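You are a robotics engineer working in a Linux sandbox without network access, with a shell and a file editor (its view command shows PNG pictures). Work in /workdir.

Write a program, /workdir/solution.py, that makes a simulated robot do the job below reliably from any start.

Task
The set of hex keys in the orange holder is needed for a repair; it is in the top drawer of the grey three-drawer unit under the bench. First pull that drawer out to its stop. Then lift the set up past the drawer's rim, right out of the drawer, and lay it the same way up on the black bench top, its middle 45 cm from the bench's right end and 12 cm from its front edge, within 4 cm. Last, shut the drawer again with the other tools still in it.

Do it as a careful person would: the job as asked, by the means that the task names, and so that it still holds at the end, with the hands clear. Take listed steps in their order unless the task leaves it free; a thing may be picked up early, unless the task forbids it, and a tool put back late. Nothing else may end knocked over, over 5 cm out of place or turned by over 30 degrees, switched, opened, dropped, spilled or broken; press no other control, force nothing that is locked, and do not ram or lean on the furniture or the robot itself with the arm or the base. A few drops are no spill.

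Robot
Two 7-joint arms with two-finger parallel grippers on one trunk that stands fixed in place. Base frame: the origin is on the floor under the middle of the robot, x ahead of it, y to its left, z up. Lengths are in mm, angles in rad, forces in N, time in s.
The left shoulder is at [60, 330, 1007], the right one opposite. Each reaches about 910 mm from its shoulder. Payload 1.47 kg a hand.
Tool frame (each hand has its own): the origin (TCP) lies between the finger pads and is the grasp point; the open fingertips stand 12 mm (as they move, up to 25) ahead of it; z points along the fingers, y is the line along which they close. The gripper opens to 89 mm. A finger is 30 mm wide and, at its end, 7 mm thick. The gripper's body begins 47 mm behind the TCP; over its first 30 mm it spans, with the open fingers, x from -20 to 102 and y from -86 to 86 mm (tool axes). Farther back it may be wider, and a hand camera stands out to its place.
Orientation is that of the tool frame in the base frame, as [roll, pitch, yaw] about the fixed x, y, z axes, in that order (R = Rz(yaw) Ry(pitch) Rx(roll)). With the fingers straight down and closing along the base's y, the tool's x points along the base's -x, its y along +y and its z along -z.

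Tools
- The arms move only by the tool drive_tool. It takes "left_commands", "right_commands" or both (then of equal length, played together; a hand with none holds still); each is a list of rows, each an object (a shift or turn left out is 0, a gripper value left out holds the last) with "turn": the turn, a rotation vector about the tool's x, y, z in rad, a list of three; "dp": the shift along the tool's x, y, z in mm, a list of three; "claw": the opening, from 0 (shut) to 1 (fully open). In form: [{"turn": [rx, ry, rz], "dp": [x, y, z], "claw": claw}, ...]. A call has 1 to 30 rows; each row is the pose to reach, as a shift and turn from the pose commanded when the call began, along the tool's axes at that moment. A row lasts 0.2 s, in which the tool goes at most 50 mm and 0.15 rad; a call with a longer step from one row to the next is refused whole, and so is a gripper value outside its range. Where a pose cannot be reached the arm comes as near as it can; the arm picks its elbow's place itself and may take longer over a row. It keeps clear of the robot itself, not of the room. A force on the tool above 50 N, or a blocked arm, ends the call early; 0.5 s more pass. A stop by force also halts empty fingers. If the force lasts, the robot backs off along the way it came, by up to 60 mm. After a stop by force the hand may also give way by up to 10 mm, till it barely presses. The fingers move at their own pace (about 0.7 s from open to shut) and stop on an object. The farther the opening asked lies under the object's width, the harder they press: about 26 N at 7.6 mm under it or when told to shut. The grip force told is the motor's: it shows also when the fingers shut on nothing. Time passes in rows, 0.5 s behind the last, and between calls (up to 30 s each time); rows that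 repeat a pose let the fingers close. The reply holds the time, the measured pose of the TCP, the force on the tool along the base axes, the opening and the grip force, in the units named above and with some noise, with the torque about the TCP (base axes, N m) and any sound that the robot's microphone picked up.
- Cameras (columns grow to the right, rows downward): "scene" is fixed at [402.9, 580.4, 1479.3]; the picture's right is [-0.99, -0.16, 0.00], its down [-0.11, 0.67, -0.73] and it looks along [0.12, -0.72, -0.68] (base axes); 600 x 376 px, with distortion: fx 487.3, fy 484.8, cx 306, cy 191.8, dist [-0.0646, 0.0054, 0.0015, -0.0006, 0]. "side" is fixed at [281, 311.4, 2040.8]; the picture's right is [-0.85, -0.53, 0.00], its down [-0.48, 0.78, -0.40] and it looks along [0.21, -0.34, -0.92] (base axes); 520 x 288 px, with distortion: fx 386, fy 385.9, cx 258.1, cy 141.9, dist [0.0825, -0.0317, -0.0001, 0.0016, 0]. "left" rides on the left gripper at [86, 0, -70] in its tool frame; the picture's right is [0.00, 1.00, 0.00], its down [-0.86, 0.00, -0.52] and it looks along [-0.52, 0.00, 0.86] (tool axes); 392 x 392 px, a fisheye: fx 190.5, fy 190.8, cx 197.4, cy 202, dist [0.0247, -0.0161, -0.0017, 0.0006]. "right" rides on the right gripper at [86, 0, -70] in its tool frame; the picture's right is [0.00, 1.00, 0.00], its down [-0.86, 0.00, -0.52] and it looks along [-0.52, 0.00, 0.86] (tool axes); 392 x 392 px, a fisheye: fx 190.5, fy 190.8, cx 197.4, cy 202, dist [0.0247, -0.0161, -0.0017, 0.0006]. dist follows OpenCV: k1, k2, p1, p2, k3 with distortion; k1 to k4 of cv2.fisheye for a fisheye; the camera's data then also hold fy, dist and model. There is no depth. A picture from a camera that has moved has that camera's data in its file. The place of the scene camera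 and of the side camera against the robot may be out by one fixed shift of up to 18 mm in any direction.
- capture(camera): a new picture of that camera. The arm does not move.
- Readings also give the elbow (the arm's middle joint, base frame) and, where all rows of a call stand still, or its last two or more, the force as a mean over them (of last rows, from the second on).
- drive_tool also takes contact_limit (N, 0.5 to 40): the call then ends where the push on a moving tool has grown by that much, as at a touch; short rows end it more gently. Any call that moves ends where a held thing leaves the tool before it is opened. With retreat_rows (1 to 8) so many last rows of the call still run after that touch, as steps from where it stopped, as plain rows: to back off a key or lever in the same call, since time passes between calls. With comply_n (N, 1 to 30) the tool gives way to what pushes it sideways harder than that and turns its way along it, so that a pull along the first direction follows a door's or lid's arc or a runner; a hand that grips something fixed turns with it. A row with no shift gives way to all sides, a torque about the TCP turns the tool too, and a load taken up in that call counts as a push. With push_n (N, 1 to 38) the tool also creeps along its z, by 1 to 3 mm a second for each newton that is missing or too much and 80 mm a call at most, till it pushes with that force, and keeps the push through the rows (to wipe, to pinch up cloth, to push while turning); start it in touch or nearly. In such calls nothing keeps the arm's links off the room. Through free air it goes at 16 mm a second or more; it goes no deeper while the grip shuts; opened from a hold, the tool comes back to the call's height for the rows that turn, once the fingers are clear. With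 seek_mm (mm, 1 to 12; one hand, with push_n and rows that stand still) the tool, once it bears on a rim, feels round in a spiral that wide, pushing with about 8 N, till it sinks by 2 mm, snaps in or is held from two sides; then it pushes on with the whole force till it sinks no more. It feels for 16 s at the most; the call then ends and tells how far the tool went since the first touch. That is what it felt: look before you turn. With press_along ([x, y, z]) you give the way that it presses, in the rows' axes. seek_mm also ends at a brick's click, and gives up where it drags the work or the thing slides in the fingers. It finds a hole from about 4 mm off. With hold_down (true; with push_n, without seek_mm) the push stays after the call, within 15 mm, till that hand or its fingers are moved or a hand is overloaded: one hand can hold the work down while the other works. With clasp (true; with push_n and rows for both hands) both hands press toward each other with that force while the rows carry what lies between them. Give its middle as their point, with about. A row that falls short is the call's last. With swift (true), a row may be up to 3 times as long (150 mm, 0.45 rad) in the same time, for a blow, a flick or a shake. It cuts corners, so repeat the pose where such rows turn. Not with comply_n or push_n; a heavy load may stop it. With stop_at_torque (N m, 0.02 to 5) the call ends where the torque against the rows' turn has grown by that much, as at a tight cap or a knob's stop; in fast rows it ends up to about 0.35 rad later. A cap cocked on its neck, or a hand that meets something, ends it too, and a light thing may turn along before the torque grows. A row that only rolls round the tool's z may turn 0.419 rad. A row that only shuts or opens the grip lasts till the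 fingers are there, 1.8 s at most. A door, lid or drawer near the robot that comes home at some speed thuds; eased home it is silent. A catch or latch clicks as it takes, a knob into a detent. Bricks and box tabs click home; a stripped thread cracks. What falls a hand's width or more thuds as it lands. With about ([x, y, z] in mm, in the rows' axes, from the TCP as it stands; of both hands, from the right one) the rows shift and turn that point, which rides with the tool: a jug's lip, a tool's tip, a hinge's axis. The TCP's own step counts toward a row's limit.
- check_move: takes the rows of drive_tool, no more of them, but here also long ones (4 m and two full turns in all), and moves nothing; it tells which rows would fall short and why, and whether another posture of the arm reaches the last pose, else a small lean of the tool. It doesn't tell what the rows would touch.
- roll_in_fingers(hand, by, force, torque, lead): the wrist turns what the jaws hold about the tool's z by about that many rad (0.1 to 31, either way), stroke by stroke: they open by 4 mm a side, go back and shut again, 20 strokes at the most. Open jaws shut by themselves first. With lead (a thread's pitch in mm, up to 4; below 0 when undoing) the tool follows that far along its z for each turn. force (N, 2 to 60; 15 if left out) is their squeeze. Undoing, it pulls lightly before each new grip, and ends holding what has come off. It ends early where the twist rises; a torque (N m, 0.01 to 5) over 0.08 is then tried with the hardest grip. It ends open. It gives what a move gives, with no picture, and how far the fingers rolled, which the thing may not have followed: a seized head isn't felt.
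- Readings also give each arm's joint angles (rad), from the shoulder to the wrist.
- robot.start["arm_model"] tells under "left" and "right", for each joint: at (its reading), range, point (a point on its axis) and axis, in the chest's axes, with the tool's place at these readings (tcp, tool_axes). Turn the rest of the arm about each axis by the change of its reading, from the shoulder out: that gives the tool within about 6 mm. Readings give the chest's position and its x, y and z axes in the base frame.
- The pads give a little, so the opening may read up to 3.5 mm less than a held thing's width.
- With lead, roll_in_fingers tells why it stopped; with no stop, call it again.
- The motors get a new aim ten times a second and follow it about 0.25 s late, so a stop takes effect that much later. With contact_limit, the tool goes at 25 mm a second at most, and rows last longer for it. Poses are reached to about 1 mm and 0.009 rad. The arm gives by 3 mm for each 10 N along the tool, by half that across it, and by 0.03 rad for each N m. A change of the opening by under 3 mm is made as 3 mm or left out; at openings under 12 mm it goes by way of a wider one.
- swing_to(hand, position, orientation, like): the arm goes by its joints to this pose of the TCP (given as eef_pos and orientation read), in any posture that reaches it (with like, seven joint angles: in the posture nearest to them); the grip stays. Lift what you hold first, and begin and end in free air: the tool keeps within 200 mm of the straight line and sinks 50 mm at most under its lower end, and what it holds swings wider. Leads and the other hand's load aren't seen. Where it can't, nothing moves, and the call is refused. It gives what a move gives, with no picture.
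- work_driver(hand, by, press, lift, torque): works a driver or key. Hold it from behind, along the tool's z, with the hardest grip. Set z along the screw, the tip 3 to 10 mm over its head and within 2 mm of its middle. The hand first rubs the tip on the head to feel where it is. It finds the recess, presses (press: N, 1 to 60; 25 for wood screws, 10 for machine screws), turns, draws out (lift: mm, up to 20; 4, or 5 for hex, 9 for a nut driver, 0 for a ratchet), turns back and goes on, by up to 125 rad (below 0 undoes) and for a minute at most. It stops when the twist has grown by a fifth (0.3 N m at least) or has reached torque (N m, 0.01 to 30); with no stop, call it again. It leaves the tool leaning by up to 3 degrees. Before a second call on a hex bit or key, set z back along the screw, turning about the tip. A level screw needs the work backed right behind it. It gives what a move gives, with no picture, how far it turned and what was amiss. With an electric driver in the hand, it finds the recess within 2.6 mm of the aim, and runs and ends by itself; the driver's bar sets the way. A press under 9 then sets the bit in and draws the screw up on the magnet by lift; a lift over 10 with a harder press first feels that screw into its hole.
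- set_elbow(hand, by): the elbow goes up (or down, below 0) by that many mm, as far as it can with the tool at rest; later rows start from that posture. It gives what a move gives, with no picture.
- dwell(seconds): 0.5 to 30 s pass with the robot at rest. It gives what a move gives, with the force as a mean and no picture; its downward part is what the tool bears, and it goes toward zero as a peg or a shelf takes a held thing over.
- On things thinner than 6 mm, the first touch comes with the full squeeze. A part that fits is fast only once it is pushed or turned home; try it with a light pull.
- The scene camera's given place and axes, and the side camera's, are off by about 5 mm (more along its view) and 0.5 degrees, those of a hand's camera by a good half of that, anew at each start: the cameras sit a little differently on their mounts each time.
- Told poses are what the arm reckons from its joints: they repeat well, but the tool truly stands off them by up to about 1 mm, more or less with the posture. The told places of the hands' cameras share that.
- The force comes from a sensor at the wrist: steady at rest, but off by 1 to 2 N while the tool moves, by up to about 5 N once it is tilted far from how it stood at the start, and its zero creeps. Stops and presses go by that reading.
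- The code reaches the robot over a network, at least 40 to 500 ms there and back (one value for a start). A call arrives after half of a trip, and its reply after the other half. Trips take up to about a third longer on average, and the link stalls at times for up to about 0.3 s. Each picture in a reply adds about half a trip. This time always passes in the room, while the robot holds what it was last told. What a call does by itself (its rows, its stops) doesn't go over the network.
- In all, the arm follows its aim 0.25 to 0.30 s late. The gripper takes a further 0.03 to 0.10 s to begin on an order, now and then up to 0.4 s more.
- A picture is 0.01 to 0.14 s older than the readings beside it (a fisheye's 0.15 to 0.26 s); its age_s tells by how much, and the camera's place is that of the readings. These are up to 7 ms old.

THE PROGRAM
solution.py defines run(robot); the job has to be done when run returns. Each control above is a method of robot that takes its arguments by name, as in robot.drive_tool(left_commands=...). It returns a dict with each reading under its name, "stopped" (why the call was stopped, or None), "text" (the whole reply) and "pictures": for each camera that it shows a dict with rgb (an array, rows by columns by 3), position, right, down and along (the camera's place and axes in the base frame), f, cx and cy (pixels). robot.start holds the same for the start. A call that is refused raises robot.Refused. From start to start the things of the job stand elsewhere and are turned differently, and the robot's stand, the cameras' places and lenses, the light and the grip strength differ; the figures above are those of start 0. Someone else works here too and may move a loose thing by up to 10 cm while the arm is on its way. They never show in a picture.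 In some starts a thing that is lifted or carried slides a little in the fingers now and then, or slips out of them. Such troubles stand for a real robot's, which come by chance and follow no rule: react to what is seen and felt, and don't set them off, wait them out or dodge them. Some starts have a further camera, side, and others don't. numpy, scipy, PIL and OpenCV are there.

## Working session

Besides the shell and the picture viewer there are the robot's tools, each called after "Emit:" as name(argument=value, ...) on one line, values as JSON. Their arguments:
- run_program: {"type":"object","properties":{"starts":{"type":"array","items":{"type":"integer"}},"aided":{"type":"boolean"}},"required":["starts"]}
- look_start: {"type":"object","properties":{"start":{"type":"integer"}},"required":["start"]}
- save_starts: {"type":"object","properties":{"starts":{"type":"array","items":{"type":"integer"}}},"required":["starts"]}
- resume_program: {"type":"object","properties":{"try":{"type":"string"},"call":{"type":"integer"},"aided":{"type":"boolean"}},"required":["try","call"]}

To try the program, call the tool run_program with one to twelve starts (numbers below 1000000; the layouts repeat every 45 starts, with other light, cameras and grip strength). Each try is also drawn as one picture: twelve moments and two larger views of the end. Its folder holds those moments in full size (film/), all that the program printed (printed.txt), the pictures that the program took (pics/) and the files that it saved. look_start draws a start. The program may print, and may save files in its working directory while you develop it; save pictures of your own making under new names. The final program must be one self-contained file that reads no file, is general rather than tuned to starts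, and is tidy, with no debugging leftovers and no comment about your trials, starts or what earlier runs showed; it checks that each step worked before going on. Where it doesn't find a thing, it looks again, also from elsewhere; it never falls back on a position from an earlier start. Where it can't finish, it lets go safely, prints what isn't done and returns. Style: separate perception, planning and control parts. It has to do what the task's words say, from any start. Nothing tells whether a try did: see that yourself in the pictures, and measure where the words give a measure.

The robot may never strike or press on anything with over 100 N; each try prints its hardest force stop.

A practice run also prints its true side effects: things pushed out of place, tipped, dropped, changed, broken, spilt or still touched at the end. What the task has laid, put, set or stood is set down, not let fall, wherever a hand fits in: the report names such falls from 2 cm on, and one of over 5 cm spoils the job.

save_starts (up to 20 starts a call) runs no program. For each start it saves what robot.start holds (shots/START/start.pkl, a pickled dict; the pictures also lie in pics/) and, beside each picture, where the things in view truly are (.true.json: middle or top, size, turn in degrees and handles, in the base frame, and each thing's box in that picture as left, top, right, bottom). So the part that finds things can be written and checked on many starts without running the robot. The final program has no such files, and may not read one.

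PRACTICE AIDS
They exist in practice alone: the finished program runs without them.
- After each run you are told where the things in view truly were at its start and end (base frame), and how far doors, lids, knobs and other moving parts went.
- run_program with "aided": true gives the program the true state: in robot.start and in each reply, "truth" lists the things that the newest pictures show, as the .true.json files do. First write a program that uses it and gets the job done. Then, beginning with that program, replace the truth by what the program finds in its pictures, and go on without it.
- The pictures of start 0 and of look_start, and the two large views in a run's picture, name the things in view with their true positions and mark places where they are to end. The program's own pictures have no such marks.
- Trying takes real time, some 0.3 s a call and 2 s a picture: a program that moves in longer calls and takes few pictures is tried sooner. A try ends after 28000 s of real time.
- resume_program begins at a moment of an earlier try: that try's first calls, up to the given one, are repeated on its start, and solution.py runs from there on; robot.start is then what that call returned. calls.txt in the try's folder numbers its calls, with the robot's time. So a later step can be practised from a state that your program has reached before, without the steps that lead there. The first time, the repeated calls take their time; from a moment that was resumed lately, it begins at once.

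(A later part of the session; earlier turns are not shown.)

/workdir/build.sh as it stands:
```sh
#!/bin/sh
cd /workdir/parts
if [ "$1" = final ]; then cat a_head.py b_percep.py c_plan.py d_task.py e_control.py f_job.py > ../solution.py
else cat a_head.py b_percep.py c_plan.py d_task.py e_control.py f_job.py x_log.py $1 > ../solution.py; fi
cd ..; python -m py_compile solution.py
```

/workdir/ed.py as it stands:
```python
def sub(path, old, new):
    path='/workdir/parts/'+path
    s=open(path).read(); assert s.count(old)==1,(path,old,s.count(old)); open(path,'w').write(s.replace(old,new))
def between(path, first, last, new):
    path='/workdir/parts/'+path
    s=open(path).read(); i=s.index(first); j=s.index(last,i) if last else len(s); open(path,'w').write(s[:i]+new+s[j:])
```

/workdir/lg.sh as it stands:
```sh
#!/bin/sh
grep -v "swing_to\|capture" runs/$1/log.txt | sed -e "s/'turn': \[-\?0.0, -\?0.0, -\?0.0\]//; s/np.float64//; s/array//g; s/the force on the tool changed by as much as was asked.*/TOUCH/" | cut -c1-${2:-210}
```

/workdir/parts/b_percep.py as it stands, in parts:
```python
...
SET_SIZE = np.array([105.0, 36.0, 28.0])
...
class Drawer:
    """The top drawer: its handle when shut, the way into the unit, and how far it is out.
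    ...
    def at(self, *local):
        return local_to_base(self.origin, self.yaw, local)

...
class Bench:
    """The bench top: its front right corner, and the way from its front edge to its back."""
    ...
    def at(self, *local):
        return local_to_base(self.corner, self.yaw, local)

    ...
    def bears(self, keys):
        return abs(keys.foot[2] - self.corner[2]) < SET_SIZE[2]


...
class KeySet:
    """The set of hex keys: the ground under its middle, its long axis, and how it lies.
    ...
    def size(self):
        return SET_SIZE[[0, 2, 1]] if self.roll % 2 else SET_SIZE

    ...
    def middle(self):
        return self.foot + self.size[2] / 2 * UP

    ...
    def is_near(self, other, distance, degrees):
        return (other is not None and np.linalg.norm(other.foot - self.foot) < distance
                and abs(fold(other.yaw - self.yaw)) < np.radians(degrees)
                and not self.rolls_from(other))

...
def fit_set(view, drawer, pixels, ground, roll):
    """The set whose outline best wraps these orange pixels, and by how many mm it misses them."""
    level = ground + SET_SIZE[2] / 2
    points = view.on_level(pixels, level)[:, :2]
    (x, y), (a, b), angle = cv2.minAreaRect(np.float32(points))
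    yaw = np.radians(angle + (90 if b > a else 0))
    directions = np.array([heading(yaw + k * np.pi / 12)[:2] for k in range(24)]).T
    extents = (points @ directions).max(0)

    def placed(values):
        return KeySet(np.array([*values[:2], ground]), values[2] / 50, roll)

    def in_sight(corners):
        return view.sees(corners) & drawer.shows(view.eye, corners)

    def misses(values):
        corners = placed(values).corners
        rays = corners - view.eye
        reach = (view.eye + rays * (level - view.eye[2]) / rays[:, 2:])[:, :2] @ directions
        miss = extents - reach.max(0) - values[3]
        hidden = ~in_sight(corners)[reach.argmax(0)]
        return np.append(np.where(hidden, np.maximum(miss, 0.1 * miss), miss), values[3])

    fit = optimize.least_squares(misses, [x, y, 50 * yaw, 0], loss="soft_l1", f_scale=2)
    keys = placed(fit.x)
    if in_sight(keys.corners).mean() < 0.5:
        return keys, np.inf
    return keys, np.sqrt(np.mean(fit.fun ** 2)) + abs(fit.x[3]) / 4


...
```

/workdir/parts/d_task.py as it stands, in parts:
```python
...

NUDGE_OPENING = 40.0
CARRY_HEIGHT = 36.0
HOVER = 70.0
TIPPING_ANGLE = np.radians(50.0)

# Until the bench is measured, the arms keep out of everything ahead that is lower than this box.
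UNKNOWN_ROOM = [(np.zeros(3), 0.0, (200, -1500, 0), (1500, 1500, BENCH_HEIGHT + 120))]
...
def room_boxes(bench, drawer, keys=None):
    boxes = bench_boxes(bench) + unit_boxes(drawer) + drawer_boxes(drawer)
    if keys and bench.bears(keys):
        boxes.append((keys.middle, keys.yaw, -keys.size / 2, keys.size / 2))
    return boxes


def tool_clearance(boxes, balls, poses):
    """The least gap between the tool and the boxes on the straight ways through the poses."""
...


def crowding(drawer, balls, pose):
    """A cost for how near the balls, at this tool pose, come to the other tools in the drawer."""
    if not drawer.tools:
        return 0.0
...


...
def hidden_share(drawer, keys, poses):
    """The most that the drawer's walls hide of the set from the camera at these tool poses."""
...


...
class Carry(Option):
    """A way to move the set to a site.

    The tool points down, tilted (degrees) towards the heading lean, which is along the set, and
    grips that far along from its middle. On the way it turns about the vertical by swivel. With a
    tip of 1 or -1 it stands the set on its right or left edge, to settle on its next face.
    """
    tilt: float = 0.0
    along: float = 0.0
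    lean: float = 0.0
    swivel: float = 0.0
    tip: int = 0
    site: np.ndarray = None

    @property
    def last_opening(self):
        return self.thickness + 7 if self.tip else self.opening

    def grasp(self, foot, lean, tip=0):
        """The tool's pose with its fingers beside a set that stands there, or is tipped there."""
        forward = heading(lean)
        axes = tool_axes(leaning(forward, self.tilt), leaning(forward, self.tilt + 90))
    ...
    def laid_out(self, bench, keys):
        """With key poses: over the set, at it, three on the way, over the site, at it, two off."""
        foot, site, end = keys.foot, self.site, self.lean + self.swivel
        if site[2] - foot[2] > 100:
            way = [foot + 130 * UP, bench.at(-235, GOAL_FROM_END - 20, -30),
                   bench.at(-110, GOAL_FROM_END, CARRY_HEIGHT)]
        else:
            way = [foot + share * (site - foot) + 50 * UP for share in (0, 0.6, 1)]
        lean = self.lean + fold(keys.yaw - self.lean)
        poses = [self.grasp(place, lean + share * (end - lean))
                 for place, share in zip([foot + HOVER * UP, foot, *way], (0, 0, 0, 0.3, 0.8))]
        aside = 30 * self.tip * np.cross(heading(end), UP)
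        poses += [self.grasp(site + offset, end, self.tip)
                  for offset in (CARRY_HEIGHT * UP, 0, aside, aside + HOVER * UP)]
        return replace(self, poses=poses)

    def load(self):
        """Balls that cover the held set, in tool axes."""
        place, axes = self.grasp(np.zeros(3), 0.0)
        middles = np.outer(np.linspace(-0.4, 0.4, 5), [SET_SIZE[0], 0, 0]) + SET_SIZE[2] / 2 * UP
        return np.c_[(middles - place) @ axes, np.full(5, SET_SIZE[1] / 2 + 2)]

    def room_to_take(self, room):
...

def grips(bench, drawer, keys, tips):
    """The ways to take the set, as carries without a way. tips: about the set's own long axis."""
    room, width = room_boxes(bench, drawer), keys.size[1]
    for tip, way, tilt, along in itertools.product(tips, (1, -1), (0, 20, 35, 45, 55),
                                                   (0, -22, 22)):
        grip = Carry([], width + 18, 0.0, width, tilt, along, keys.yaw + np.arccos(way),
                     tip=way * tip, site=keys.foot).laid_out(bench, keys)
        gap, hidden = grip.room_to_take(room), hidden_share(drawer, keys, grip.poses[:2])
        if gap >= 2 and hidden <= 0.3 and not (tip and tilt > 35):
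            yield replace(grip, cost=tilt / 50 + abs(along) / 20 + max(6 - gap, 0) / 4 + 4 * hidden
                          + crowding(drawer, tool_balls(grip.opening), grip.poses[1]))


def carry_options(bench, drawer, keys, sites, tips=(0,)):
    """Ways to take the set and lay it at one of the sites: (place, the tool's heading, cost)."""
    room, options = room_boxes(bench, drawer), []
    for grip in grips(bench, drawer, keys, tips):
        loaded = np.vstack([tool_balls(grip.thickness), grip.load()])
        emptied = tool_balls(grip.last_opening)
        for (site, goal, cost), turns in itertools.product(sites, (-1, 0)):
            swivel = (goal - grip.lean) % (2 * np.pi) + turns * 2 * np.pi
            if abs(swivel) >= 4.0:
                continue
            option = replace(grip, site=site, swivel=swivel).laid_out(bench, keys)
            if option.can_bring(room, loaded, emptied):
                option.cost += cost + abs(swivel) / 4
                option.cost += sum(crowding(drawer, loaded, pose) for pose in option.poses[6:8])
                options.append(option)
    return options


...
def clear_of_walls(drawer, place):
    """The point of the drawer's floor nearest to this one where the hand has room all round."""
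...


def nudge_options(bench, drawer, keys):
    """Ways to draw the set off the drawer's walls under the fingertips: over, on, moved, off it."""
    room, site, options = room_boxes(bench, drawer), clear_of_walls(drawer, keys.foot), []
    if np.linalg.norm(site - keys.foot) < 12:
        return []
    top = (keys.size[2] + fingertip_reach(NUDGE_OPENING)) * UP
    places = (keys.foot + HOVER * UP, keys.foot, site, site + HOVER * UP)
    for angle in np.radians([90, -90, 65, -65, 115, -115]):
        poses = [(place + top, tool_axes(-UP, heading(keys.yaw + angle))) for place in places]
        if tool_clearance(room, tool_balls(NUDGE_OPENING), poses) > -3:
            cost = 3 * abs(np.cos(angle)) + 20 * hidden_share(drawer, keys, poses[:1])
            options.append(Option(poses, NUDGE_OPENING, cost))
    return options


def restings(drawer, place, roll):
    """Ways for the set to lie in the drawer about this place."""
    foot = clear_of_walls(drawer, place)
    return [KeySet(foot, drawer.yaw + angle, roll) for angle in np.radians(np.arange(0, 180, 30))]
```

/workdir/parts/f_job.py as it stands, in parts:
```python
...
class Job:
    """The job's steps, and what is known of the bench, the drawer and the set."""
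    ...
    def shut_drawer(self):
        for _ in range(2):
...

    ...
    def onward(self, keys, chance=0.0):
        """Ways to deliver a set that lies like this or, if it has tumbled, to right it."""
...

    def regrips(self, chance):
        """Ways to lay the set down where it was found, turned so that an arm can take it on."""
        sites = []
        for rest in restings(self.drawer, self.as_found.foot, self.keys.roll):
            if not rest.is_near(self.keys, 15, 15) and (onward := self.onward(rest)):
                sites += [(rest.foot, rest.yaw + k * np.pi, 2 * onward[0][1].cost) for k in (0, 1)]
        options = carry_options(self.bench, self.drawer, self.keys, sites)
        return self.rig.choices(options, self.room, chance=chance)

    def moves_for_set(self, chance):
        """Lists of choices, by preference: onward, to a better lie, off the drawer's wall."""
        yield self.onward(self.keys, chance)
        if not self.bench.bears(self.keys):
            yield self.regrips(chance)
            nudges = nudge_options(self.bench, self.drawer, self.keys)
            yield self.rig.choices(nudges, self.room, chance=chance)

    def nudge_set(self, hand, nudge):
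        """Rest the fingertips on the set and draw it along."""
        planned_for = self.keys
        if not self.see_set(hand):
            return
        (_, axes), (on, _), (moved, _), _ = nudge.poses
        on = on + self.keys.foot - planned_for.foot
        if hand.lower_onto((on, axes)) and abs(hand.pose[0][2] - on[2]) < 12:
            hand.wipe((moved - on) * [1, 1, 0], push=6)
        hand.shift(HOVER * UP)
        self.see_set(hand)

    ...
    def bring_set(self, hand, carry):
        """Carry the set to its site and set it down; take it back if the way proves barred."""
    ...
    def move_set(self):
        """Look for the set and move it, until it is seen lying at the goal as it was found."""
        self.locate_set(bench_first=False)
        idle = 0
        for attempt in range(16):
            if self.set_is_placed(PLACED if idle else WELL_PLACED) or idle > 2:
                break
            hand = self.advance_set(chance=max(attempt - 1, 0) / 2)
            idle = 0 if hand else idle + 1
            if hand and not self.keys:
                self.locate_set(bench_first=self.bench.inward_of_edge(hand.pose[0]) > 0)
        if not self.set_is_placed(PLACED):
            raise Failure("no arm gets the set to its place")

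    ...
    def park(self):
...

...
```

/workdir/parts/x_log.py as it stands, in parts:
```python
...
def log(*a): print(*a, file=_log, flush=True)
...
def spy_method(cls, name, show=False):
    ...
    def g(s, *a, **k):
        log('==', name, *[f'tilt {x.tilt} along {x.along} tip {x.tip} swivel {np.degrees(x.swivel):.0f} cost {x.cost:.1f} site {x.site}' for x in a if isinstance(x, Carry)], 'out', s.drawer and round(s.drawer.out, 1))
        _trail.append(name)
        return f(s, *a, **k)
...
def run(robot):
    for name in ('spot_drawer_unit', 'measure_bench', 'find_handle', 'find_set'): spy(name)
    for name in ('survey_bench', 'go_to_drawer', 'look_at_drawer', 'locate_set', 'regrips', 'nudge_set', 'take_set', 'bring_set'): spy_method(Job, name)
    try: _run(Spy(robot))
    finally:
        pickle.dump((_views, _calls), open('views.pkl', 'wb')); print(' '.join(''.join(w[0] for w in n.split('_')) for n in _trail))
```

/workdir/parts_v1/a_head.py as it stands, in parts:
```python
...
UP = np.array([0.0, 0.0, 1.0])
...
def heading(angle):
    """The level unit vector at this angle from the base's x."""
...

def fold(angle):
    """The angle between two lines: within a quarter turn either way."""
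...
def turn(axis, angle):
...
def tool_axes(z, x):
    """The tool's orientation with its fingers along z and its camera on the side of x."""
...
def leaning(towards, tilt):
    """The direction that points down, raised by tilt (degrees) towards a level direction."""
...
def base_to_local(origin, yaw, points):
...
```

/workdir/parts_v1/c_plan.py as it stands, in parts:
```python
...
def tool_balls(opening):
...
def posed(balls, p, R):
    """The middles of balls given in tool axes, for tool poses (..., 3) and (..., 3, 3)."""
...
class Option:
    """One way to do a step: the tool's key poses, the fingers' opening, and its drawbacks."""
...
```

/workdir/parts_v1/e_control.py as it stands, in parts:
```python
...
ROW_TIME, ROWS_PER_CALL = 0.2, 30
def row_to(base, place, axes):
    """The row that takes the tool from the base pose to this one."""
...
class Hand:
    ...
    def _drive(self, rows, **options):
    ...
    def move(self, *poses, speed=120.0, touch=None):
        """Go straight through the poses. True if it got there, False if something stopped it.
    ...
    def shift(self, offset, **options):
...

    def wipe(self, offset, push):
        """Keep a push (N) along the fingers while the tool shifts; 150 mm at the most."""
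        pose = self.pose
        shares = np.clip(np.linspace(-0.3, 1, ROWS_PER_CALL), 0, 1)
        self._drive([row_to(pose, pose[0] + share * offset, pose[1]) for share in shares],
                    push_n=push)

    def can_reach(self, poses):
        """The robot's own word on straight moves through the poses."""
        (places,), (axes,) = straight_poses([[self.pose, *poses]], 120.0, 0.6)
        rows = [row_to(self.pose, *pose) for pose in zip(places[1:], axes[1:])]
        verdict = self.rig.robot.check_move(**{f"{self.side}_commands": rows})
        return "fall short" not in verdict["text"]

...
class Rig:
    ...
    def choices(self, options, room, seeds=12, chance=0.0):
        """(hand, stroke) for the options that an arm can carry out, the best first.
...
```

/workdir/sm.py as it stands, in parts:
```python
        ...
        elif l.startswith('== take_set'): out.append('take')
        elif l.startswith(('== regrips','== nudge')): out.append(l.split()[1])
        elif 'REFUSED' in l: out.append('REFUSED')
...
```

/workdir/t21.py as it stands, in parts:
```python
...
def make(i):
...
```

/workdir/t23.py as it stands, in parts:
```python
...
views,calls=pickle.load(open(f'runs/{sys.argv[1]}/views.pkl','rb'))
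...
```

```bash
cd /workdir && cat t23.py t27.py; cat > t28.py <<'E'
import sys,pickle,glob,numpy as np
from PIL import Image
ims=[]
for d in sorted(glob.glob('runs/021_start*'))+sorted(glob.glob('runs/013_start*'))[:2]:
    v,c=pickle.load(open(d+'/views.pkl','rb'))
    i=[x[1][0] for x in c if x[0]=='find_set'][0]
    ims.append(np.asarray(v[i]['picture']['rgb'],np.uint8)[20:340,30:360])
rows=[np.hstack(ims[k:k+4]) for k in (0,4,8)]
Image.fromarray(np.vstack(rows)).save('tmp/v.png')
E
python t28.py
```

```text
import sys,pickle
for f in ('a_head','b_percep'): exec(open(f'parts/{f}.py').read())
from PIL import Image
views,calls=pickle.load(open(f'runs/{sys.argv[1]}/views.pkl','rb'))
idx=[int(a) for a in sys.argv[2:]] or range(len(views))
tiles=[]
for i in idx:
    d=views[i]; v=View(d['picture'],d['balls']); t=d['truth'].get('hex key set')
    if not t: continue
    c=v.project(np.array(t['centre'],float)); r=60
    m=orange_mask(v)
    pad=lambda a: np.pad(a,((r,r),(r,r),(0,0)))[int(c[1]):int(c[1])+2*r,int(c[0]):int(c[0])+2*r]
    a=pad(np.uint8(v.rgb)); b=pad(np.uint8(np.dstack([m*255]*3)))
    if a.shape[:2]!=(2*r,2*r): continue
    im=np.vstack([cv2.resize(a,None,fx=2.5,fy=2.5,interpolation=cv2.INTER_CUBIC),cv2.resize(b,None,fx=2.5,fy=2.5,interpolation=cv2.INTER_NEAREST)])
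    cv2.putText(im,str(i),(5,20),0,0.7,(0,255,0),2); tiles.append(im)
    print(i,{k:t[k] for k in t if k not in('name','box')}, v.eye.round())
n=6
while len(tiles)%n: tiles.append(tiles[0]*0)
Image.fromarray(np.vstack([np.hstack(tiles[i:i+n]) for i in range(0,len(tiles),n)])).save('tmp/v.png')
exec(open('t21.py').read().split("if __name__")[0])
job=make(int(sys.argv[1])); d=job.drawer
d.tools=tuple(d.at(x,y,-23) for x,y in [(300+25*np.cos(a),-65+25*np.sin(a)) for a in np.arange(0,6.3,.4)]+[(372+s*18,y) for s in(1,-1) for y in range(-130,35,10)])
for roll in (0,1,-1,2):
  for a in (0,45,90,135):
    k=KeySet(d.at(300,80,-33),d.yaw+np.radians(a),roll); job.keys=k; t=time.time()
    ch=job.onward(k); 
    if ch:
        h,s=ch[0]; o=s.option; print(roll,a,len(ch),h.side,'cost %.1f/%.1f'%(s.cost,o.cost),'tilt',o.tilt,'along',o.along,'tip',o.tip,'swivel %.0f'%np.degrees(o.swivel),base_to_local(d.origin,d.yaw,o.site).round(),'z',base_to_local(0,d.yaw,o.poses[6][1][:,2]).round(2),'%.1fs'%(time.time()-t),flush=True)
    else: print(roll,a,'none','%.1fs'%(time.time()-t),flush=True)
```

View /workdir/tmp/v.png

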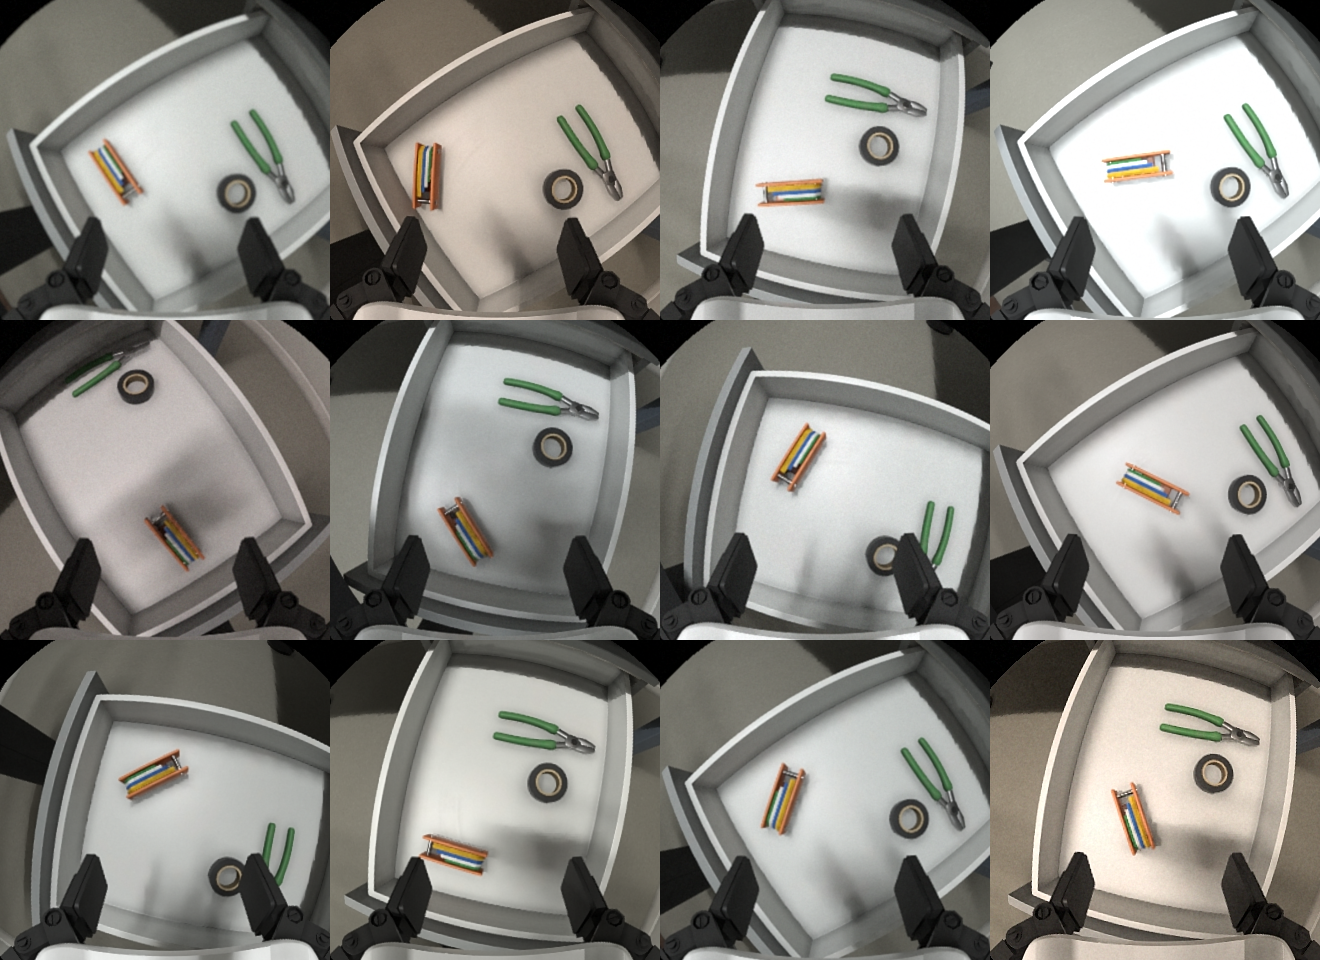

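```bash
cd /workdir && cp -r parts parts_v2 && cat > tmp/e1.py <<'E'
import sys; sys.path.insert(0,'/workdir')
from ed import *
sub('d_task.py','TIPPING_ANGLE = np.radians(50.0)\n','TIPPING_ANGLE = np.radians(50.0)\nSKEW_ANGLE = np.radians(30.0)\n')
sub('d_task.py','''    tip of 1 or -1 it stands the set on its right or left edge, to settle on its next face.
    """
''','''    tip of 1 or -1 it stands the set on its right or left edge, to settle on its next face. With a
    skew, the lean is that much off the set's axis until the shutting fingers turn the set.
    """
''')
sub('d_task.py','''    tip: int = 0
    site''','''    tip: int = 0
    skew: float = 0.0
    site''')
sub('d_task.py','''        return self.thickness + 7 if self.tip else self.opening
''','''        return self.thickness + (7 if self.tip else 18)
''')
sub('d_task.py','''        foot, site, end = keys.foot, self.site, self.lean + self.swivel
''','''        lean = self.lean + fold(keys.yaw + self.skew - self.lean)
        foot = keys.foot + self.along * (heading(lean - self.skew) - heading(lean))
        site, end = self.site, self.lean + self.swivel
''')
sub('d_task.py','''        lean = self.lean + fold(keys.yaw - self.lean)
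''','')
between('d_task.py','def grips(','        gap, hidden =','''def grips(bench, drawer, keys, tips, skews):
    """The ways to take the set, as carries without a way. tips: about the set's own long axis."""
    room, width = room_boxes(bench, drawer), keys.size[1]
    for tip, skew, way, tilt, along in itertools.product(tips, skews, (1, -1),
                                                         (0, 20, 35, 45, 55), (0, -22, 22)):
        grip = Carry([], width + (48 if skew else 18), 0.0, width, tilt, along,
                     lean=keys.yaw + np.arccos(way) + skew, tip=way * tip, skew=skew,
                     site=keys.foot).laid_out(bench, keys)
''')
sub('d_task.py','def carry_options(bench, drawer, keys, sites, tips=(0,)):','def carry_options(bench, drawer, keys, sites, tips=(0,), skews=(0.0,)):')
sub('d_task.py','grips(bench, drawer, keys, tips):\n        loaded','grips(bench, drawer, keys, tips, skews):\n        loaded')
between('f_job.py','    def regrips(','    def nudge_set(','''    def resting_sites(self):
        """Sites where the set was found, with it turned so that an arm can take it on."""
        sites = []
        for rest in restings(self.drawer, self.as_found.foot, self.keys.roll):
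            if not rest.is_near(self.keys, 15, 15) and (onward := self.onward(rest)):
                sites += [(rest.foot, rest.yaw + k * np.pi, 2 * onward[0][1].cost) for k in (0, 1)]
        return sites

    def moves_for_set(self, chance):
        """Lists of choices, by preference: onward, to a better lie, off a wall, taken askew."""
        yield self.onward(self.keys, chance)
        if not self.bench.bears(self.keys):
            scene, sites = (self.bench, self.drawer, self.keys), self.resting_sites()
            for options in (carry_options(*scene, sites), nudge_options(*scene),
                            carry_options(*scene, sites, skews=(SKEW_ANGLE, -SKEW_ANGLE))):
                yield self.rig.choices(options, self.room, chance=chance)

''')
sub('f_job.py','range(16)','range(24)')
sub('x_log.py',"'regrips'","'resting_sites'")
sub('x_log.py',"tip {x.tip} ","tip {x.tip} skew {x.skew:.1f} ")
E
python tmp/e1.py; sed -i "s/'== regrips'/'== resting'/" sm.py; cat t21.py | head -40; cat parts/x_resume34.py; ./lg.sh 021_start60 200 | sed -n '/DROPPED/,$p' | head -20; grep -n "measure_bench\|find_handle" runs/021_start60/log.txt | cut -c1-200
```

```text
import sys,pickle,time,types
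exec(open('solution.py').read()) if False else None
for f in ('a_head','b_percep','c_plan','d_task','e_control','f_job'): exec(open(f'parts/{f}.py').read())
import glob,json
def truth(i):
    th={}
    for f in glob.glob(f'shots/{i}/pics/*.true.json'):
        for t in json.load(open(f))['things']: th[t['name']]=t
    d=th['top drawer unit drawer']; inw=-unit(d['axis']); return np.array(d['handles'][0],float), np.arctan2(inw[1],inw[0])
def make(i):
    s=pickle.load(open(f'shots/{i}/start.pkl','rb')); h,yaw=truth(i)
    job=Job(types.SimpleNamespace(start=s)); d=Drawer(h,yaw); job.bench=Bench(d.at(-22,-380,230),yaw); job.drawer=replace(d,out=455)
    job.as_found=KeySet(job.drawer.at(160,45,-33),yaw); return job
if __name__=='__main__':
    mode=sys.argv[1]
    for i in map(int,sys.argv[2:]):
        job=make(i); d=job.drawer; cache={}
        dl=job.onward
        def cached(keys,chance=0.0):
            k=(*np.round(keys.foot),round(keys.yaw,2))
            if k not in cache: cache[k]=dl(keys,chance)
            return cache[k]
        job.onward=cached
        grid=[(x,y) for x,y in ((95,45),(110,20),(125,70),(160,20),(215,70),(160,135),(250,-40))] if mode=='front' else [(360,45),(410,45),(460,45)]
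        for x,y in grid:
            row=[]
            for a in (0,30,60,80,100,120,150):
                k=KeySet(d.at(x,y,-33),d.yaw+np.radians(a)); c=base_to_local(d.origin,d.yaw,k.corners)
                if c[:,0].min()<68 or np.abs(c[:,1]).max()>163: row.append('  . '); continue
                job.keys=k; job.as_found=k if mode=='front' else job.as_found
                for name,ch in zip('DRN',job.moves_for_set(0)):
                    if ch: row.append(f'{name}{ch[0][1].cost:3.1f}'); break
                else: row.append('XXXX')
            print(i,x,y,*row,flush=True)

def _run(robot):
    job = Job(robot)
    job.bench = Bench(np.array([722.5, -397.7, 798.]), 0.0); job.drawer = Drawer(np.array([743., -19, 570.]), 0.0, 455)
    job.rig.hands[1].parked = True
    job.as_found = KeySet(np.array([414., 39, 537]), 0.6); job.handled = True
    job.move_set()
== DROPPED at -30 angle 26 wrong False
65 123.9 drive_tool right 5 {'dp': [0.12, 1.18, 0.45], 'turn': [0.45, 0.01, -0.0]}  p [573.0, -87.3, 863.6] F [-0.2, -0.1, 0.2] T [0.02, -0.04, -0.02] o 53.2 0.1  
66 125.2 drive_tool right 3 {'dp': [0.35, -0.11, -70.0], }  p [572.0, -87.6, 932.9] F [0.3, 0.0, -0.1] T [-0.01, 0.06, 0.0] o 53.2 0.2  
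  >> find_set [9] None {'centre': [620.0, -89.0, 551.0], 'yaw': -175.0, 'tilt': 180}
== locate_set out 454.9
72 132.6 drive_tool right 1 {'claw': 1.0}  p [362.1, -21.5, 733.2] F [0.4, -0.8, -0.2] T [0.13, 0.05, 0.06] o 88.8 0.0  
  >> find_set [10] KeySet(foot=([623.1, -89.4, 534.9]), yaw=(0.14011823550337316), roll=2) {'centre': [620.0, -89.0, 551.0], 'yaw': -175.0, 'tilt': 180}
== locate_set out 454.9
  >> find_set [11] KeySet(foot=([626.5, -87.7, 534.9]), yaw=(0.1020125178110972), roll=2) {'centre': [620.0, -89.0, 551.0], 'yaw': -175.0, 'tilt': 180}
== regrips out 454.9
== locate_set out 454.9
  >> find_set [12] KeySet(foot=([634.1, -89.1, 534.9]), yaw=(0.14720101880424802), roll=2) {'centre': [620.0, -89.0, 551.0], 'yaw': -175.0, 'tilt': 180}
== regrips out 454.9
== locate_set out 454.9
  >> find_set [13] KeySet(foot=([633.9, -89.2, 534.9]), yaw=(0.14428757152143915), roll=2) {'centre': [620.0, -89.0, 551.0], 'yaw': -175.0, 'tilt': 180}
== regrips out 454.9
9:  >> measure_bench [2, 3] Bench(corner=array([ 259.4, -410.6,  797.6]), yaw=np.float64(-0.7823776715846208))
21:  >> find_handle [4, 5] [ 546.8 -153.2  567.9]
```

```bash
cd /workdir && nproc && sed -i "s/else \[(360,45),(410,45),(460,45)\]/else [(390,50),(425,70),(462,97),(470,20)]/; s/zip('DRN'/zip('DRNS'/; s/(0,30,60,80,100,120,150)/(0,30,50,70,90,110,130,150)/" t21.py && ls shots | tr '\n' ' ' && (for s in 15 0 8 23; do OMP_NUM_THREADS=1 OPENBLAS_NUM_THREADS=1 timeout 550 python t21.py back $s > tmp/back_$s.txt 2>&1 & done; wait; cat tmp/back_*.txt)
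```

```text
2
0 1 10 11 12 13 14 15 16 17 18 19 2 20 21 22 23 24 25 26 27 28 29 3 30 31 4 5 6 7 8 9 0 390 50 D3.0 D2.1 D1.9 D2.5 S5.6 R7.7 D2.3 D2.0
0 425 70 S7.9 R7.8 R9.2 R11.3 XXXX XXXX XXXX XXXX
0 462 97 XXXX XXXX XXXX XXXX XXXX XXXX XXXX XXXX
0 470 20 XXXX XXXX XXXX XXXX XXXX XXXX XXXX XXXX
15 390 50 D2.7 D2.6 D2.4 D4.1 S3.3 R5.5 D1.4 D1.6
15 425 70 R7.0 XXXX XXXX XXXX XXXX XXXX XXXX S7.9
15 462 97 XXXX XXXX XXXX XXXX XXXX XXXX XXXX XXXX
15 470 20 XXXX XXXX XXXX XXXX XXXX XXXX XXXX XXXX
23 390 50 D4.7 D5.2 D4.9 D4.9 S7.8 R9.9 D5.2 D3.2
23 425 70 S13.1 R13.0 R14.3 S13.8 XXXX XXXX XXXX XXXX
23 462 97 XXXX XXXX XXXX XXXX XXXX XXXX XXXX XXXX
23 470 20 XXXX XXXX XXXX XXXX XXXX XXXX XXXX XXXX
8 390 50 D2.1 D2.0 D1.8 D2.4 S3.2 R6.3 D5.2 D6.4
8 425 70 R5.5 R5.0 R7.3 R8.3 XXXX XXXX XXXX S5.8
8 462 97 XXXX XXXX XXXX XXXX XXXX XXXX XXXX XXXX
8 470 20 XXXX XXXX XXXX XXXX XXXX XXXX XXXX XXXX
```

```bash
cd /workdir && cp parts_v2/* parts/ && cat > tmp/e2.py <<'E'
import sys; sys.path.insert(0,'/workdir')
from ed import *
sub('d_task.py','NUDGE_OPENING = 40.0\n','')
sub('d_task.py','''TIPPING_ANGLE = np.radians(50.0)
''','''TIPPING_ANGLE = np.radians(50.0)

# Balls that cover the set, from the ground under its middle.
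SET_BALLS = np.array([(x, 0, SET_SIZE[2] / 2, SET_SIZE[1] / 2 + 2) for x in range(-42, 43, 21)])
''')
sub('d_task.py','''        middles = np.outer(np.linspace(-0.4, 0.4, 5), [SET_SIZE[0], 0, 0]) + SET_SIZE[2] / 2 * UP
        return np.c_[(middles - place) @ axes, np.full(5, SET_SIZE[1] / 2 + 2)]
''','''        return np.c_[(SET_BALLS[:, :3] - place) @ axes, SET_BALLS[:, 3]]
''')
between('d_task.py','def nudge_options(','def restings(','''def drag_ways(drawer, keys):
    """Ways to open floor as (bend, end, cost); from the back, first sideways into a free lane."""
    site = clear_of_walls(drawer, keys.foot)
    if np.linalg.norm(site - keys.foot) < 12:
        return
    depth = max((keys.foot - site) @ drawer.inward, 0) * drawer.inward
    lanes = [y - (site - drawer.origin) @ drawer.left for y in (-100, 100) if depth.any()]
    for aside in (0, *lanes):
        end = site + aside * drawer.left
        way = np.linspace([keys.foot, end + depth], [end + depth, end], 6).reshape(-1, 3)
        cost = sum(crowding(drawer, SET_BALLS, (place, turn(UP, keys.yaw))) for place in way)
        yield end + depth, end, cost + abs(aside) / 100


def nudge_holds(drawer, keys):
    """(axes, opening, way back, cost): upright across the set, or reaching in under the bench."""
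    for angle in np.radians([90, -90, 65, -65, 115, -115]):
        yield tool_axes(-UP, heading(keys.yaw + angle)), 40.0, HOVER * UP, 3 * abs(np.cos(angle))
    for angle, roll in itertools.product(np.radians([0, 25, -25]), (1, -1)):
        forward = heading(drawer.yaw + angle)
        axes = tool_axes(leaning(forward, 55), roll * np.cross(UP, forward))
        yield axes, 12.0, 35 * UP - 80 * forward, 4.0


def lowest_point(balls, axes):
    """Where a tool with these axes would touch level ground, from its TCP."""
    points = posed(balls, np.zeros(3), axes) - balls[:, 3:] * UP
    return points[points[:, 2] < points[:, 2].min() + 1].mean(0)


def nudge_options(bench, drawer, keys):
    """Ways to draw the set along under the fingertips: before it, on it, bend, end, off it."""
    room, options = room_boxes(bench, drawer), []
    for (bend, end, way_cost), (axes, opening, back, cost) in itertools.product(
            drag_ways(drawer, keys), nudge_holds(drawer, keys)):
        balls = tool_balls(opening)
        top = keys.size[2] * UP - lowest_point(balls, axes)
        poses = [(place + top, axes)
                 for place in (keys.foot + back, keys.foot, bend, end, end + HOVER * UP)]
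        if tool_clearance(room, balls, poses) > -3:
            cost += way_cost + 20 * hidden_share(drawer, keys, poses[:1])
            options.append(Option(poses, opening, cost))
    return options


''')
between('e_control.py','    def wipe(','    def can_reach(','''    def wipe_to(self, place, push):
        """Keep a downward push (N) while the tool goes level to over this place, 230 mm at most."""
        start, axes = self.pose
        offset = (place - start) * [1, 1, 0]
        if np.linalg.norm(offset) > 8:
            shares = np.clip(np.linspace(-0.3, 1, ROWS_PER_CALL), 0, 1)
            self._drive([row_to((start, axes), start + share * offset, axes) for share in shares],
                        push_n=push, press_along=(-UP @ axes).tolist())

''')
sub('f_job.py','''        (_, axes), (on, _), (moved, _), _ = nudge.poses
''','''        _, (on, axes), *way, _ = nudge.poses
''')
sub('f_job.py','''            hand.wipe((moved - on) * [1, 1, 0], push=6)
        hand.shift(HOVER * UP)
''','''            for place, _ in way:
                hand.wipe_to(place, push=6)
            hand.shift(HOVER * UP)
        else:
            hand.move((on + 15 * UP, axes), nudge.poses[0])
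''')
sub('f_job.py','range(16)','range(24)')
sub('f_job.py','onward, to a better lie, off the drawer\'s wall.','onward, to a better lie, on to open floor.')
E
python tmp/e2.py; sed -i "s/'== resting'/'== regrips'/" sm.py
cat > t29.py <<'E'
exec(open('t21.py').read().split("if __name__")[0])
for i in map(int,sys.argv[1:]):
  job=make(i); d=job.drawer
  d.tools=tuple(d.at(x,y,-23) for x,y in [(300+25*np.cos(a),-65+25*np.sin(a)) for a in np.arange(0,6.3,.4)]+[(372+s*18,y) for s in(1,-1) for y in range(-130,35,10)])
  for x,y in [(95,45),(250,135),(390,90),(425,70),(462,97),(470,20),(495,60),(450,-90)]:
    row=[]
    for a in (0,50,90,130):
        k=KeySet(d.at(x,y,-33),d.yaw+np.radians(a),(a//40)%2); c=base_to_local(d.origin,d.yaw,k.corners)
        if c[:,0].min()<68 or np.abs(c[:,1]).max()>163 or c[:,0].max()>530: row.append('   .        '); continue
        job.keys=k; ch=job.rig.choices(nudge_options(job.bench,d,k),job.room)
        if ch:
            h,s=ch[0]; e=base_to_local(d.origin,d.yaw,s.option.poses[3][0]); row.append('%s o%d y%4d %4.1f'%(h.side[0],s.option.opening,e[1],s.cost))
        else: row.append('XXXX %d      '%len(nudge_options(job.bench,d,k)))
    print(i,x,y,*row,sep=' | ',flush=True)
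E
export OMP_NUM_THREADS=1 OPENBLAS_NUM_THREADS=1; (python t29.py 15 0 > tmp/a.txt 2>&1 & python t29.py 8 23 > tmp/b.txt 2>&1; wait); cat tmp/a.txt tmp/b.txt
```

```text
15 | 95 | 45 |    .         |    .         | l o40 y  44  0.8 |    .        
15 | 250 | 135 | l o40 y  69  0.4 |    .         |    .         |    .        
15 | 390 | 90 | r o12 y  70  4.7 | r o12 y 100  8.5 | r o12 y 100 33.7 | r o12 y 100  4.9
15 | 425 | 70 | r o12 y  70  4.6 | r o12 y 100 26.4 | r o12 y 100  9.8 | r o12 y 100  4.9
15 | 462 | 97 | r o12 y  70  4.7 | r o12 y 100  4.9 | r o12 y 100  8.5 | r o12 y 100  4.9
15 | 470 | 20 | r o12 y 100  5.4 | r o12 y 100  5.4 | r o12 y 100  8.1 | r o12 y 100  5.4
15 | 495 | 60 |    .         |    .         | r o12 y 100  8.1 |    .        
15 | 450 | -90 | r o12 y 100 28.1 | r o12 y 100  9.0 | r o12 y 100 10.6 | r o12 y 100  8.0
0 | 95 | 45 |    .         |    .         | r o40 y  45  1.0 |    .        
0 | 250 | 135 | l o40 y  70  0.6 |    .         |    .         |    .        
0 | 390 | 90 | l o12 y  65  4.6 | l o12 y  95  8.5 | l o12 y  95 33.7 | l o12 y  95  4.9
0 | 425 | 70 | l o12 y  65  4.7 | l o12 y  95 26.4 | l o12 y  95  9.8 | l o12 y  95  4.9
0 | 462 | 97 | l o12 y  70  4.9 | l o12 y  95  5.0 | l o12 y  95  8.5 | l o12 y  95  5.0
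0 | 470 | 20 | r o12 y 100  5.8 | l o12 y 100  5.6 | r o12 y 100  8.4 | l o12 y 100  5.7
0 | 495 | 60 |    .         |    .         | l o12 y 100  8.9 |    .        
0 | 450 | -90 | r o12 y 100 28.6 | r o12 y 100  9.4 | r o12 y 100 11.0 | r o12 y 100  8.4
8 | 95 | 45 |    .         |    .         | l o40 y  45  1.4 |    .        
8 | 250 | 135 | l o40 y  70  1.1 |    .         |    .         |    .        
8 | 390 | 90 | l o12 y  65  4.9 | l o12 y  95  8.7 | l o12 y  95 33.9 | l o12 y  99  5.2
8 | 425 | 70 | l o12 y  65  4.8 | l o12 y  99 27.2 | l o12 y  95 10.0 | l o12 y  99  5.2
8 | 462 | 97 | l o12 y  65  5.0 | l o12 y  95  5.3 | l o12 y  95  8.7 | l o12 y  95  5.2
8 | 470 | 20 | l o12 y  99  6.5 | l o12 y  95  5.9 | l o12 y  99  8.5 | l o12 y  95  5.8
8 | 495 | 60 |    .         |    .         | l o12 y  99  8.1 |    .        
8 | 450 | -90 | l o12 y  99 29.3 | l o12 y  99  9.9 | l o12 y  99 11.4 | l o12 y  99 10.1
23 | 95 | 45 |    .         |    .         | l o40 y  45  1.0 |    .        
23 | 250 | 135 | l o40 y  70  0.6 |    .         |    .         |    .        
23 | 390 | 90 | l o12 y  65  4.7 | l o12 y  95  8.5 | l o12 y  95 33.7 | l o12 y  95  4.9
23 | 425 | 70 | l o12 y  65  4.7 | l o12 y  95 26.5 | l o12 y  95  9.8 | l o12 y  95  4.9
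23 | 462 | 97 | l o12 y 100  5.2 | l o12 y 100  6.5 | l o12 y  95 10.8 | l o12 y  95  6.5
23 | 470 | 20 | XXXX 14       | r o12 y  20 41.8 | XXXX 14       | XXXX 18      
23 | 495 | 60 |    .         |    .         | XXXX 14       |    .        
23 | 450 | -90 | r o12 y -95 89.2 | r o12 y -65 58.3 | r o12 y -95 43.0 | r o12 y -65 58.6
```

```bash
cd /workdir && cat > mkres.py <<'E'
import sys,re
L=open(f'runs/{sys.argv[1]}/log.txt').read()
nums=lambda s:[float(x) for x in re.findall(r'-?\d+\.?\d*(?:e-?\d+)?',s.replace('float64',''))]
b=nums(re.findall(r'measure_bench \[.*?\] (Bench.*)',L)[0]); h=nums(re.findall(r'find_handle \[.*?\] (\[.*)',L)[0])
k=nums(re.findall(r'find_set \[.*?\] (KeySet.*?roll=-?\d)',L)[0]); out=float(re.findall(r'== locate_set out ([\d.]+)',L)[0])
side=re.findall(r'== bring_set.*\n\d+ \S+ drive_tool (\w+)',L)[0]
open('parts/x_resume.py','w').write(f'''
def _run(robot):
    job = Job(robot)
    job.bench = Bench(np.array({b[:3]}), {b[3]}); job.drawer = Drawer(np.array({h}), {b[3]}, {out})
    job.rig.hands[{int(side=='left')}].parked = True
    job.as_found = KeySet(np.array({k[:3]}), {k[3]}); job.handled = True
    job.move_set()
    if {len(sys.argv)>2}: job.shut_drawer(); job.move_set(); job.park()
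''')
print(open('parts/x_resume.py').read())
E
python mkres.py 021_start60 && ./build.sh x_resume.py && sed -n 64,70p runs/021_start60/calls.txt
```

```text
def _run(robot):
    job = Job(robot)
    job.bench = Bench(np.array([259.4, -410.6, 797.6]), -0.7823776715846208); job.drawer = Drawer(np.array([546.8, -153.2, 567.9]), -0.7823776715846208, 454.9)
    job.rig.hands[0].parked = True
    job.as_found = KeySet(np.array([374.2, 100.4, 534.9]), 0.4438291052884972); job.handled = True
    job.move_set()
    if False: job.shut_drawer(); job.move_set(); job.park()

64 122.1 s drive_tool
65 123.9 s drive_tool
66 125.2 s drive_tool
67 126.3 s dwell
68 126.4 s capture
69 128.4 s swing_to
70 129.9 s swing_to
```

Emit:
resume_program(try="021_start60", call=66, aided=true)

```text
start 60: the program ran to its end; ended at 395 s after 117 calls; force stops 0; side effects: none; picture: runs/022_start60/film.png
truly, at the start (base frame, mm): top drawer unit drawer middle [715.0, -319.0, 554.0], slid to 0.0 (shut 0.0, open 455.0); right bench end top [545.0, -332.0, 800.0], turned -135.0 degrees; repair ticket middle [453.0, -353.0, 800.0], turned -130.0 degrees; rechargeable battery middle [754.0, -329.0, 811.0], turned -135.0 degrees; rechargeable battery middle [769.0, -345.0, 811.0], turned -135.0 degrees; ink pad middle [711.0, -449.0, 808.0], turned -135.0 degrees; grey battery tray middle [778.0, -353.0, 807.0], turned -45.0 degrees; alkaline battery middle [785.0, -360.0, 811.0], turned -135.0 degrees; rubber stamp middle [467.0, -495.0, 839.0], turned -135.0 degrees; alkaline battery middle [800.0, -376.0, 811.0], turned -135.0 degrees; charge button middle [842.0, -276.0, 825.0], slid to -0.0 (shut 0.0, open 2.0); battery charger middle [877.0, -283.0,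 819.0], turned -135.0 degrees; kitchen scale tare button middle [516.0, -593.0, 819.0], slid to -0.0 (shut 0.0, open 2.0); kitchen scale middle [615.0, -615.0, 809.0], turned -135.0 degrees; ultrasonic start button middle [771.0, -573.0, 830.0], slid to -0.0 (shut 0.0, open 2.0); ultrasonic bath lid middle [854.0, -571.0, 925.0], turned to -0.0 degrees (shut 0.0, open 105.0)
truly, at the end (base frame, mm): top drawer unit drawer middle [393.0, 3.0, 554.0], slid to 455.0 (shut 0.0, open 455.0); hex key set middle [661.0, -172.0, 814.0], turned 110.0 degrees; right bench end top [545.0, -332.0, 800.0], turned -135.0 degrees; rechargeable battery middle [754.0, -329.0, 811.0], turned -135.0 degrees; charge button middle [842.0, -276.0, 825.0], slid to -0.0 (shut 0.0, open 2.0); rechargeable battery middle [769.0, -345.0, 811.0], turned -135.0 degrees; grey battery tray middle [778.0, -353.0, 807.0], turned -45.0 degrees; alkaline battery middle [785.0, -360.0, 811.0], turned -135.0 degrees; right charger contact middle [866.0, -291.0, 834.0], slid to -0.0 (shut 0.0, open 3.0); left charger contact middle [886.0, -272.0, 834.0], slid to -0.0 (shut 0.0, open 3.0); battery charger middle [877.0, -283.0, 819.0], turned -135.0 degrees; alkaline battery middle [800.0, -376.0, 811.0], turned -135.0 degrees; ink pad middle [711.0, -449.0, 808.0], turned -135.0 degrees; repair ticket middle [453.0, -353.0, 800.0], turned -130.0 degrees; cooling fan rotor middle [969.0, -177.0, 810.0], turned to -0.0 degrees (shut 0.0, open 360.0); small cooling fan middle [969.0, -177.0, 809.0], turned -135.0 degrees
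truly, parts that move: top drawer unit drawer slides from 0 (shut) to 455 (open) mm: 0 at the start, 0 to 455 on the way, 455 at the end; charge button slides from 0 (shut) to 2 (open) mm: -0 at the start, -0 to -0 on the way, -0 at the end; kitchen scale tare button slides from 0 (shut) to 2 (open) mm: -0 at the start, -0 to -0 on the way, -0 at the end; ultrasonic start button slides from 0 (shut) to 2 (open) mm: -0 at the start, -0 to -0 on the way, -0 at the end; ultrasonic bath lid turns from 0 (shut) to 105 (open) degrees: -0 at the start, -0 to -0 on the way, -0 at the end; middle drawer unit drawer slides from 0 (shut) to 455 (open) mm: 0 at the start, 0 to 0 on the way, 0 at the end; cooling fan rotor turns from 0 (shut) to 360 (open) degrees: -0 at the start, -0 to -0 on the way, -0 at the end; right charger contact slides from 0 (shut) to 3 (open) mm: -0 at the start, -0 to -0 on the way, -0 at the end
ls ls r ns ls r ns ls ts bs ls ts bs ts bs
```

```bash
cd /workdir && ./lg.sh 022_start60 220 | sed -n '1,/take_set/p'; python t23.py 022_start60 0 1 2 3 4 5 6 7 >/dev/null
```

```text
== locate_set out 454.9
4 131.4 drive_tool right 1 {'claw': 1.0}  p [362.0, -20.8, 733.1] F [0.5, -1.0, 0.1] T [0.12, 0.06, 0.07] o 88.8 0.0  
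  >> find_set [0] KeySet(foot=([623.6, -89.5, 534.9]), yaw=(0.13989963752082474), roll=2) {'centre': [620.0, -89.0, 551.0], 'yaw': -175.0, 'tilt': 180}
== locate_set out 454.9
  >> find_set [1] KeySet(foot=([623.6, -90.1, 534.9]), yaw=(0.11892427280886944), roll=2) {'centre': [620.0, -89.0, 551.0], 'yaw': -175.0, 'tilt': 180}
== regrips out 454.9
12 171.0 drive_tool right 1 {'claw': 0.14}  p [548.2, -35.4, 627.2] F [0.8, 1.6, -1.7] T [-0.23, -0.12, -0.21] o 12.4 0.1  
14 check_move right every row is in reach
== nudge_set out 454.9
  >> find_set [2] KeySet(foot=([620. , -88.8, 534.9]), yaw=(0.14006308661586064), roll=2) {'centre': [620.0, -89.0, 551.0], 'yaw': -175.0, 'tilt': 180}
17 178.2 drive_tool right 4 {'dp': [-0.43, 26.54, 74.31], } 4 p [609.1, -85.3, 600.9] F [0.6, 1.1, -1.3] T [-0.17, -0.09, -0.12] o 12.4 0.0  
18 180.8 drive_tool right 22 {'dp': [0.47, -27.62, 19.5], } 4 p [609.4, -85.2, 590.8] F [1.1, 1.5, -0.6] T [-0.18, -0.08, -0.17] o 12.4 0.1 stopped in row 10 (right hand): TOUCH
19 187.6 drive_tool right 30 {'dp': [70.93, -83.64, -118.85], }  p [498.4, 30.3, 580.6] F [1.4, -0.8, 5.7] T [-0.19, -0.09, -0.1] o 13.2 0.1  
20 188.9 drive_tool right 3 {'dp': [-0.35, 57.69, -39.65], }  p [496.0, 29.8, 646.9] F [0.8, 1.1, -1.4] T [-0.16, -0.09, -0.16] o 12.4 0.1  
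  >> find_set [3] KeySet(foot=([511.9,  25.2, 534.9]), yaw=(0.09709312903233215), roll=2) {'centre': [513.0, 24.0, 551.0], 'yaw': -175.0, 'tilt': 180}
== locate_set out 454.9
27 198.0 drive_tool right 1 {'claw': 1.0}  p [488.2, 0.8, 616.2] F [0.6, -0.4, -0.7] T [0.07, 0.04, 0.06] o 88.8 0.0  
  >> find_set [4] KeySet(foot=([516.6,  22.7, 534.9]), yaw=(0.1057246154443434), roll=2) {'centre': [513.0, 24.0, 551.0], 'yaw': -175.0, 'tilt': 180}
== regrips out 454.9
30 230.8 drive_tool right 1 {'claw': 0.45}  p [488.2, 0.8, 616.2] F [0.4, -0.4, -0.7] T [0.08, 0.02, 0.05] o 39.6 0.1  
34 check_move right every row is in reach
== nudge_set out 454.9
  >> find_set [5] KeySet(foot=([517.2,  19.9, 534.9]), yaw=(0.12238118405011818), roll=2) {'centre': [513.0, 24.0, 551.0], 'yaw': -175.0, 'tilt': 180}
37 239.7 drive_tool right 3 {'dp': [3.31, -0.53, 56.0], 'turn': [0.0, 0.01, -0.0]} 4 p [517.0, 20.0, 600.4] F [0.0, 0.0, -0.1] T [0.0, 0.0, -0.01] o 39.6 0.0  
38 242.7 drive_tool right 22 {'dp': [-0.08, -0.16, 33.61], 'turn': [-0.0, -0.0, 0.01]} 4 p [517.9, 20.1, 588.1] F [0.2, -0.2, 0.5] T [0.02, 0.03, -0.01] o 39.6 0.2 stopped in row 12 (right hand): TOUCH
39 249.4 drive_tool right 30 {'dp': [18.23, 27.09, 0.05], }  p [496.1, 1.2, 587.8] F [2.3, 1.2, 6.6] T [-0.05, -0.06, 0.01] o 40.4 1.3  
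40 256.1 drive_tool right 30 {'dp': [-5.45, 9.29, -0.11], }  p [486.5, 2.6, 587.7] F [2.5, -0.7, 5.7] T [-0.06, -0.06, -0.01] o 40.0 1.0  
41 257.5 drive_tool right 3 {'dp': [0.28, -0.6, -70.0], }  p [483.0, 2.8, 653.3] F [0.2, -0.2, -0.2] T [0.02, 0.04, -0.02] o 39.6 0.1  
  >> find_set [6] KeySet(foot=([484. ,   1.7, 534.9]), yaw=(0.09331880707465932), roll=2) {'centre': [481.0, 7.0, 551.0], 'yaw': -175.0, 'tilt': 180}
== locate_set out 454.9
45 261.6 drive_tool right 1 {'claw': 1.0}  p [486.2, -11.6, 623.3] F [0.3, 0.0, 0.1] T [0.0, 0.04, 0.0] o 88.4 0.0  
  >> find_set [7] KeySet(foot=([483.1,   1.4, 534.9]), yaw=(0.09441940871718069), roll=2) {'centre': [481.0, 7.0, 551.0], 'yaw': -175.0, 'tilt': 180}
48 273.1 drive_tool right 1 {'claw': 0.61}  p [486.2, -11.6, 623.4] F [0.1, 0.0, 0.0] T [0.01, 0.01, -0.01] o 54.4 0.1  
51 check_move right every row is in reach
== take_set tilt 0 along 0 tip -1 swivel -80 cost 0.6 site [302.4  19.2 534.9] out 454.9
```

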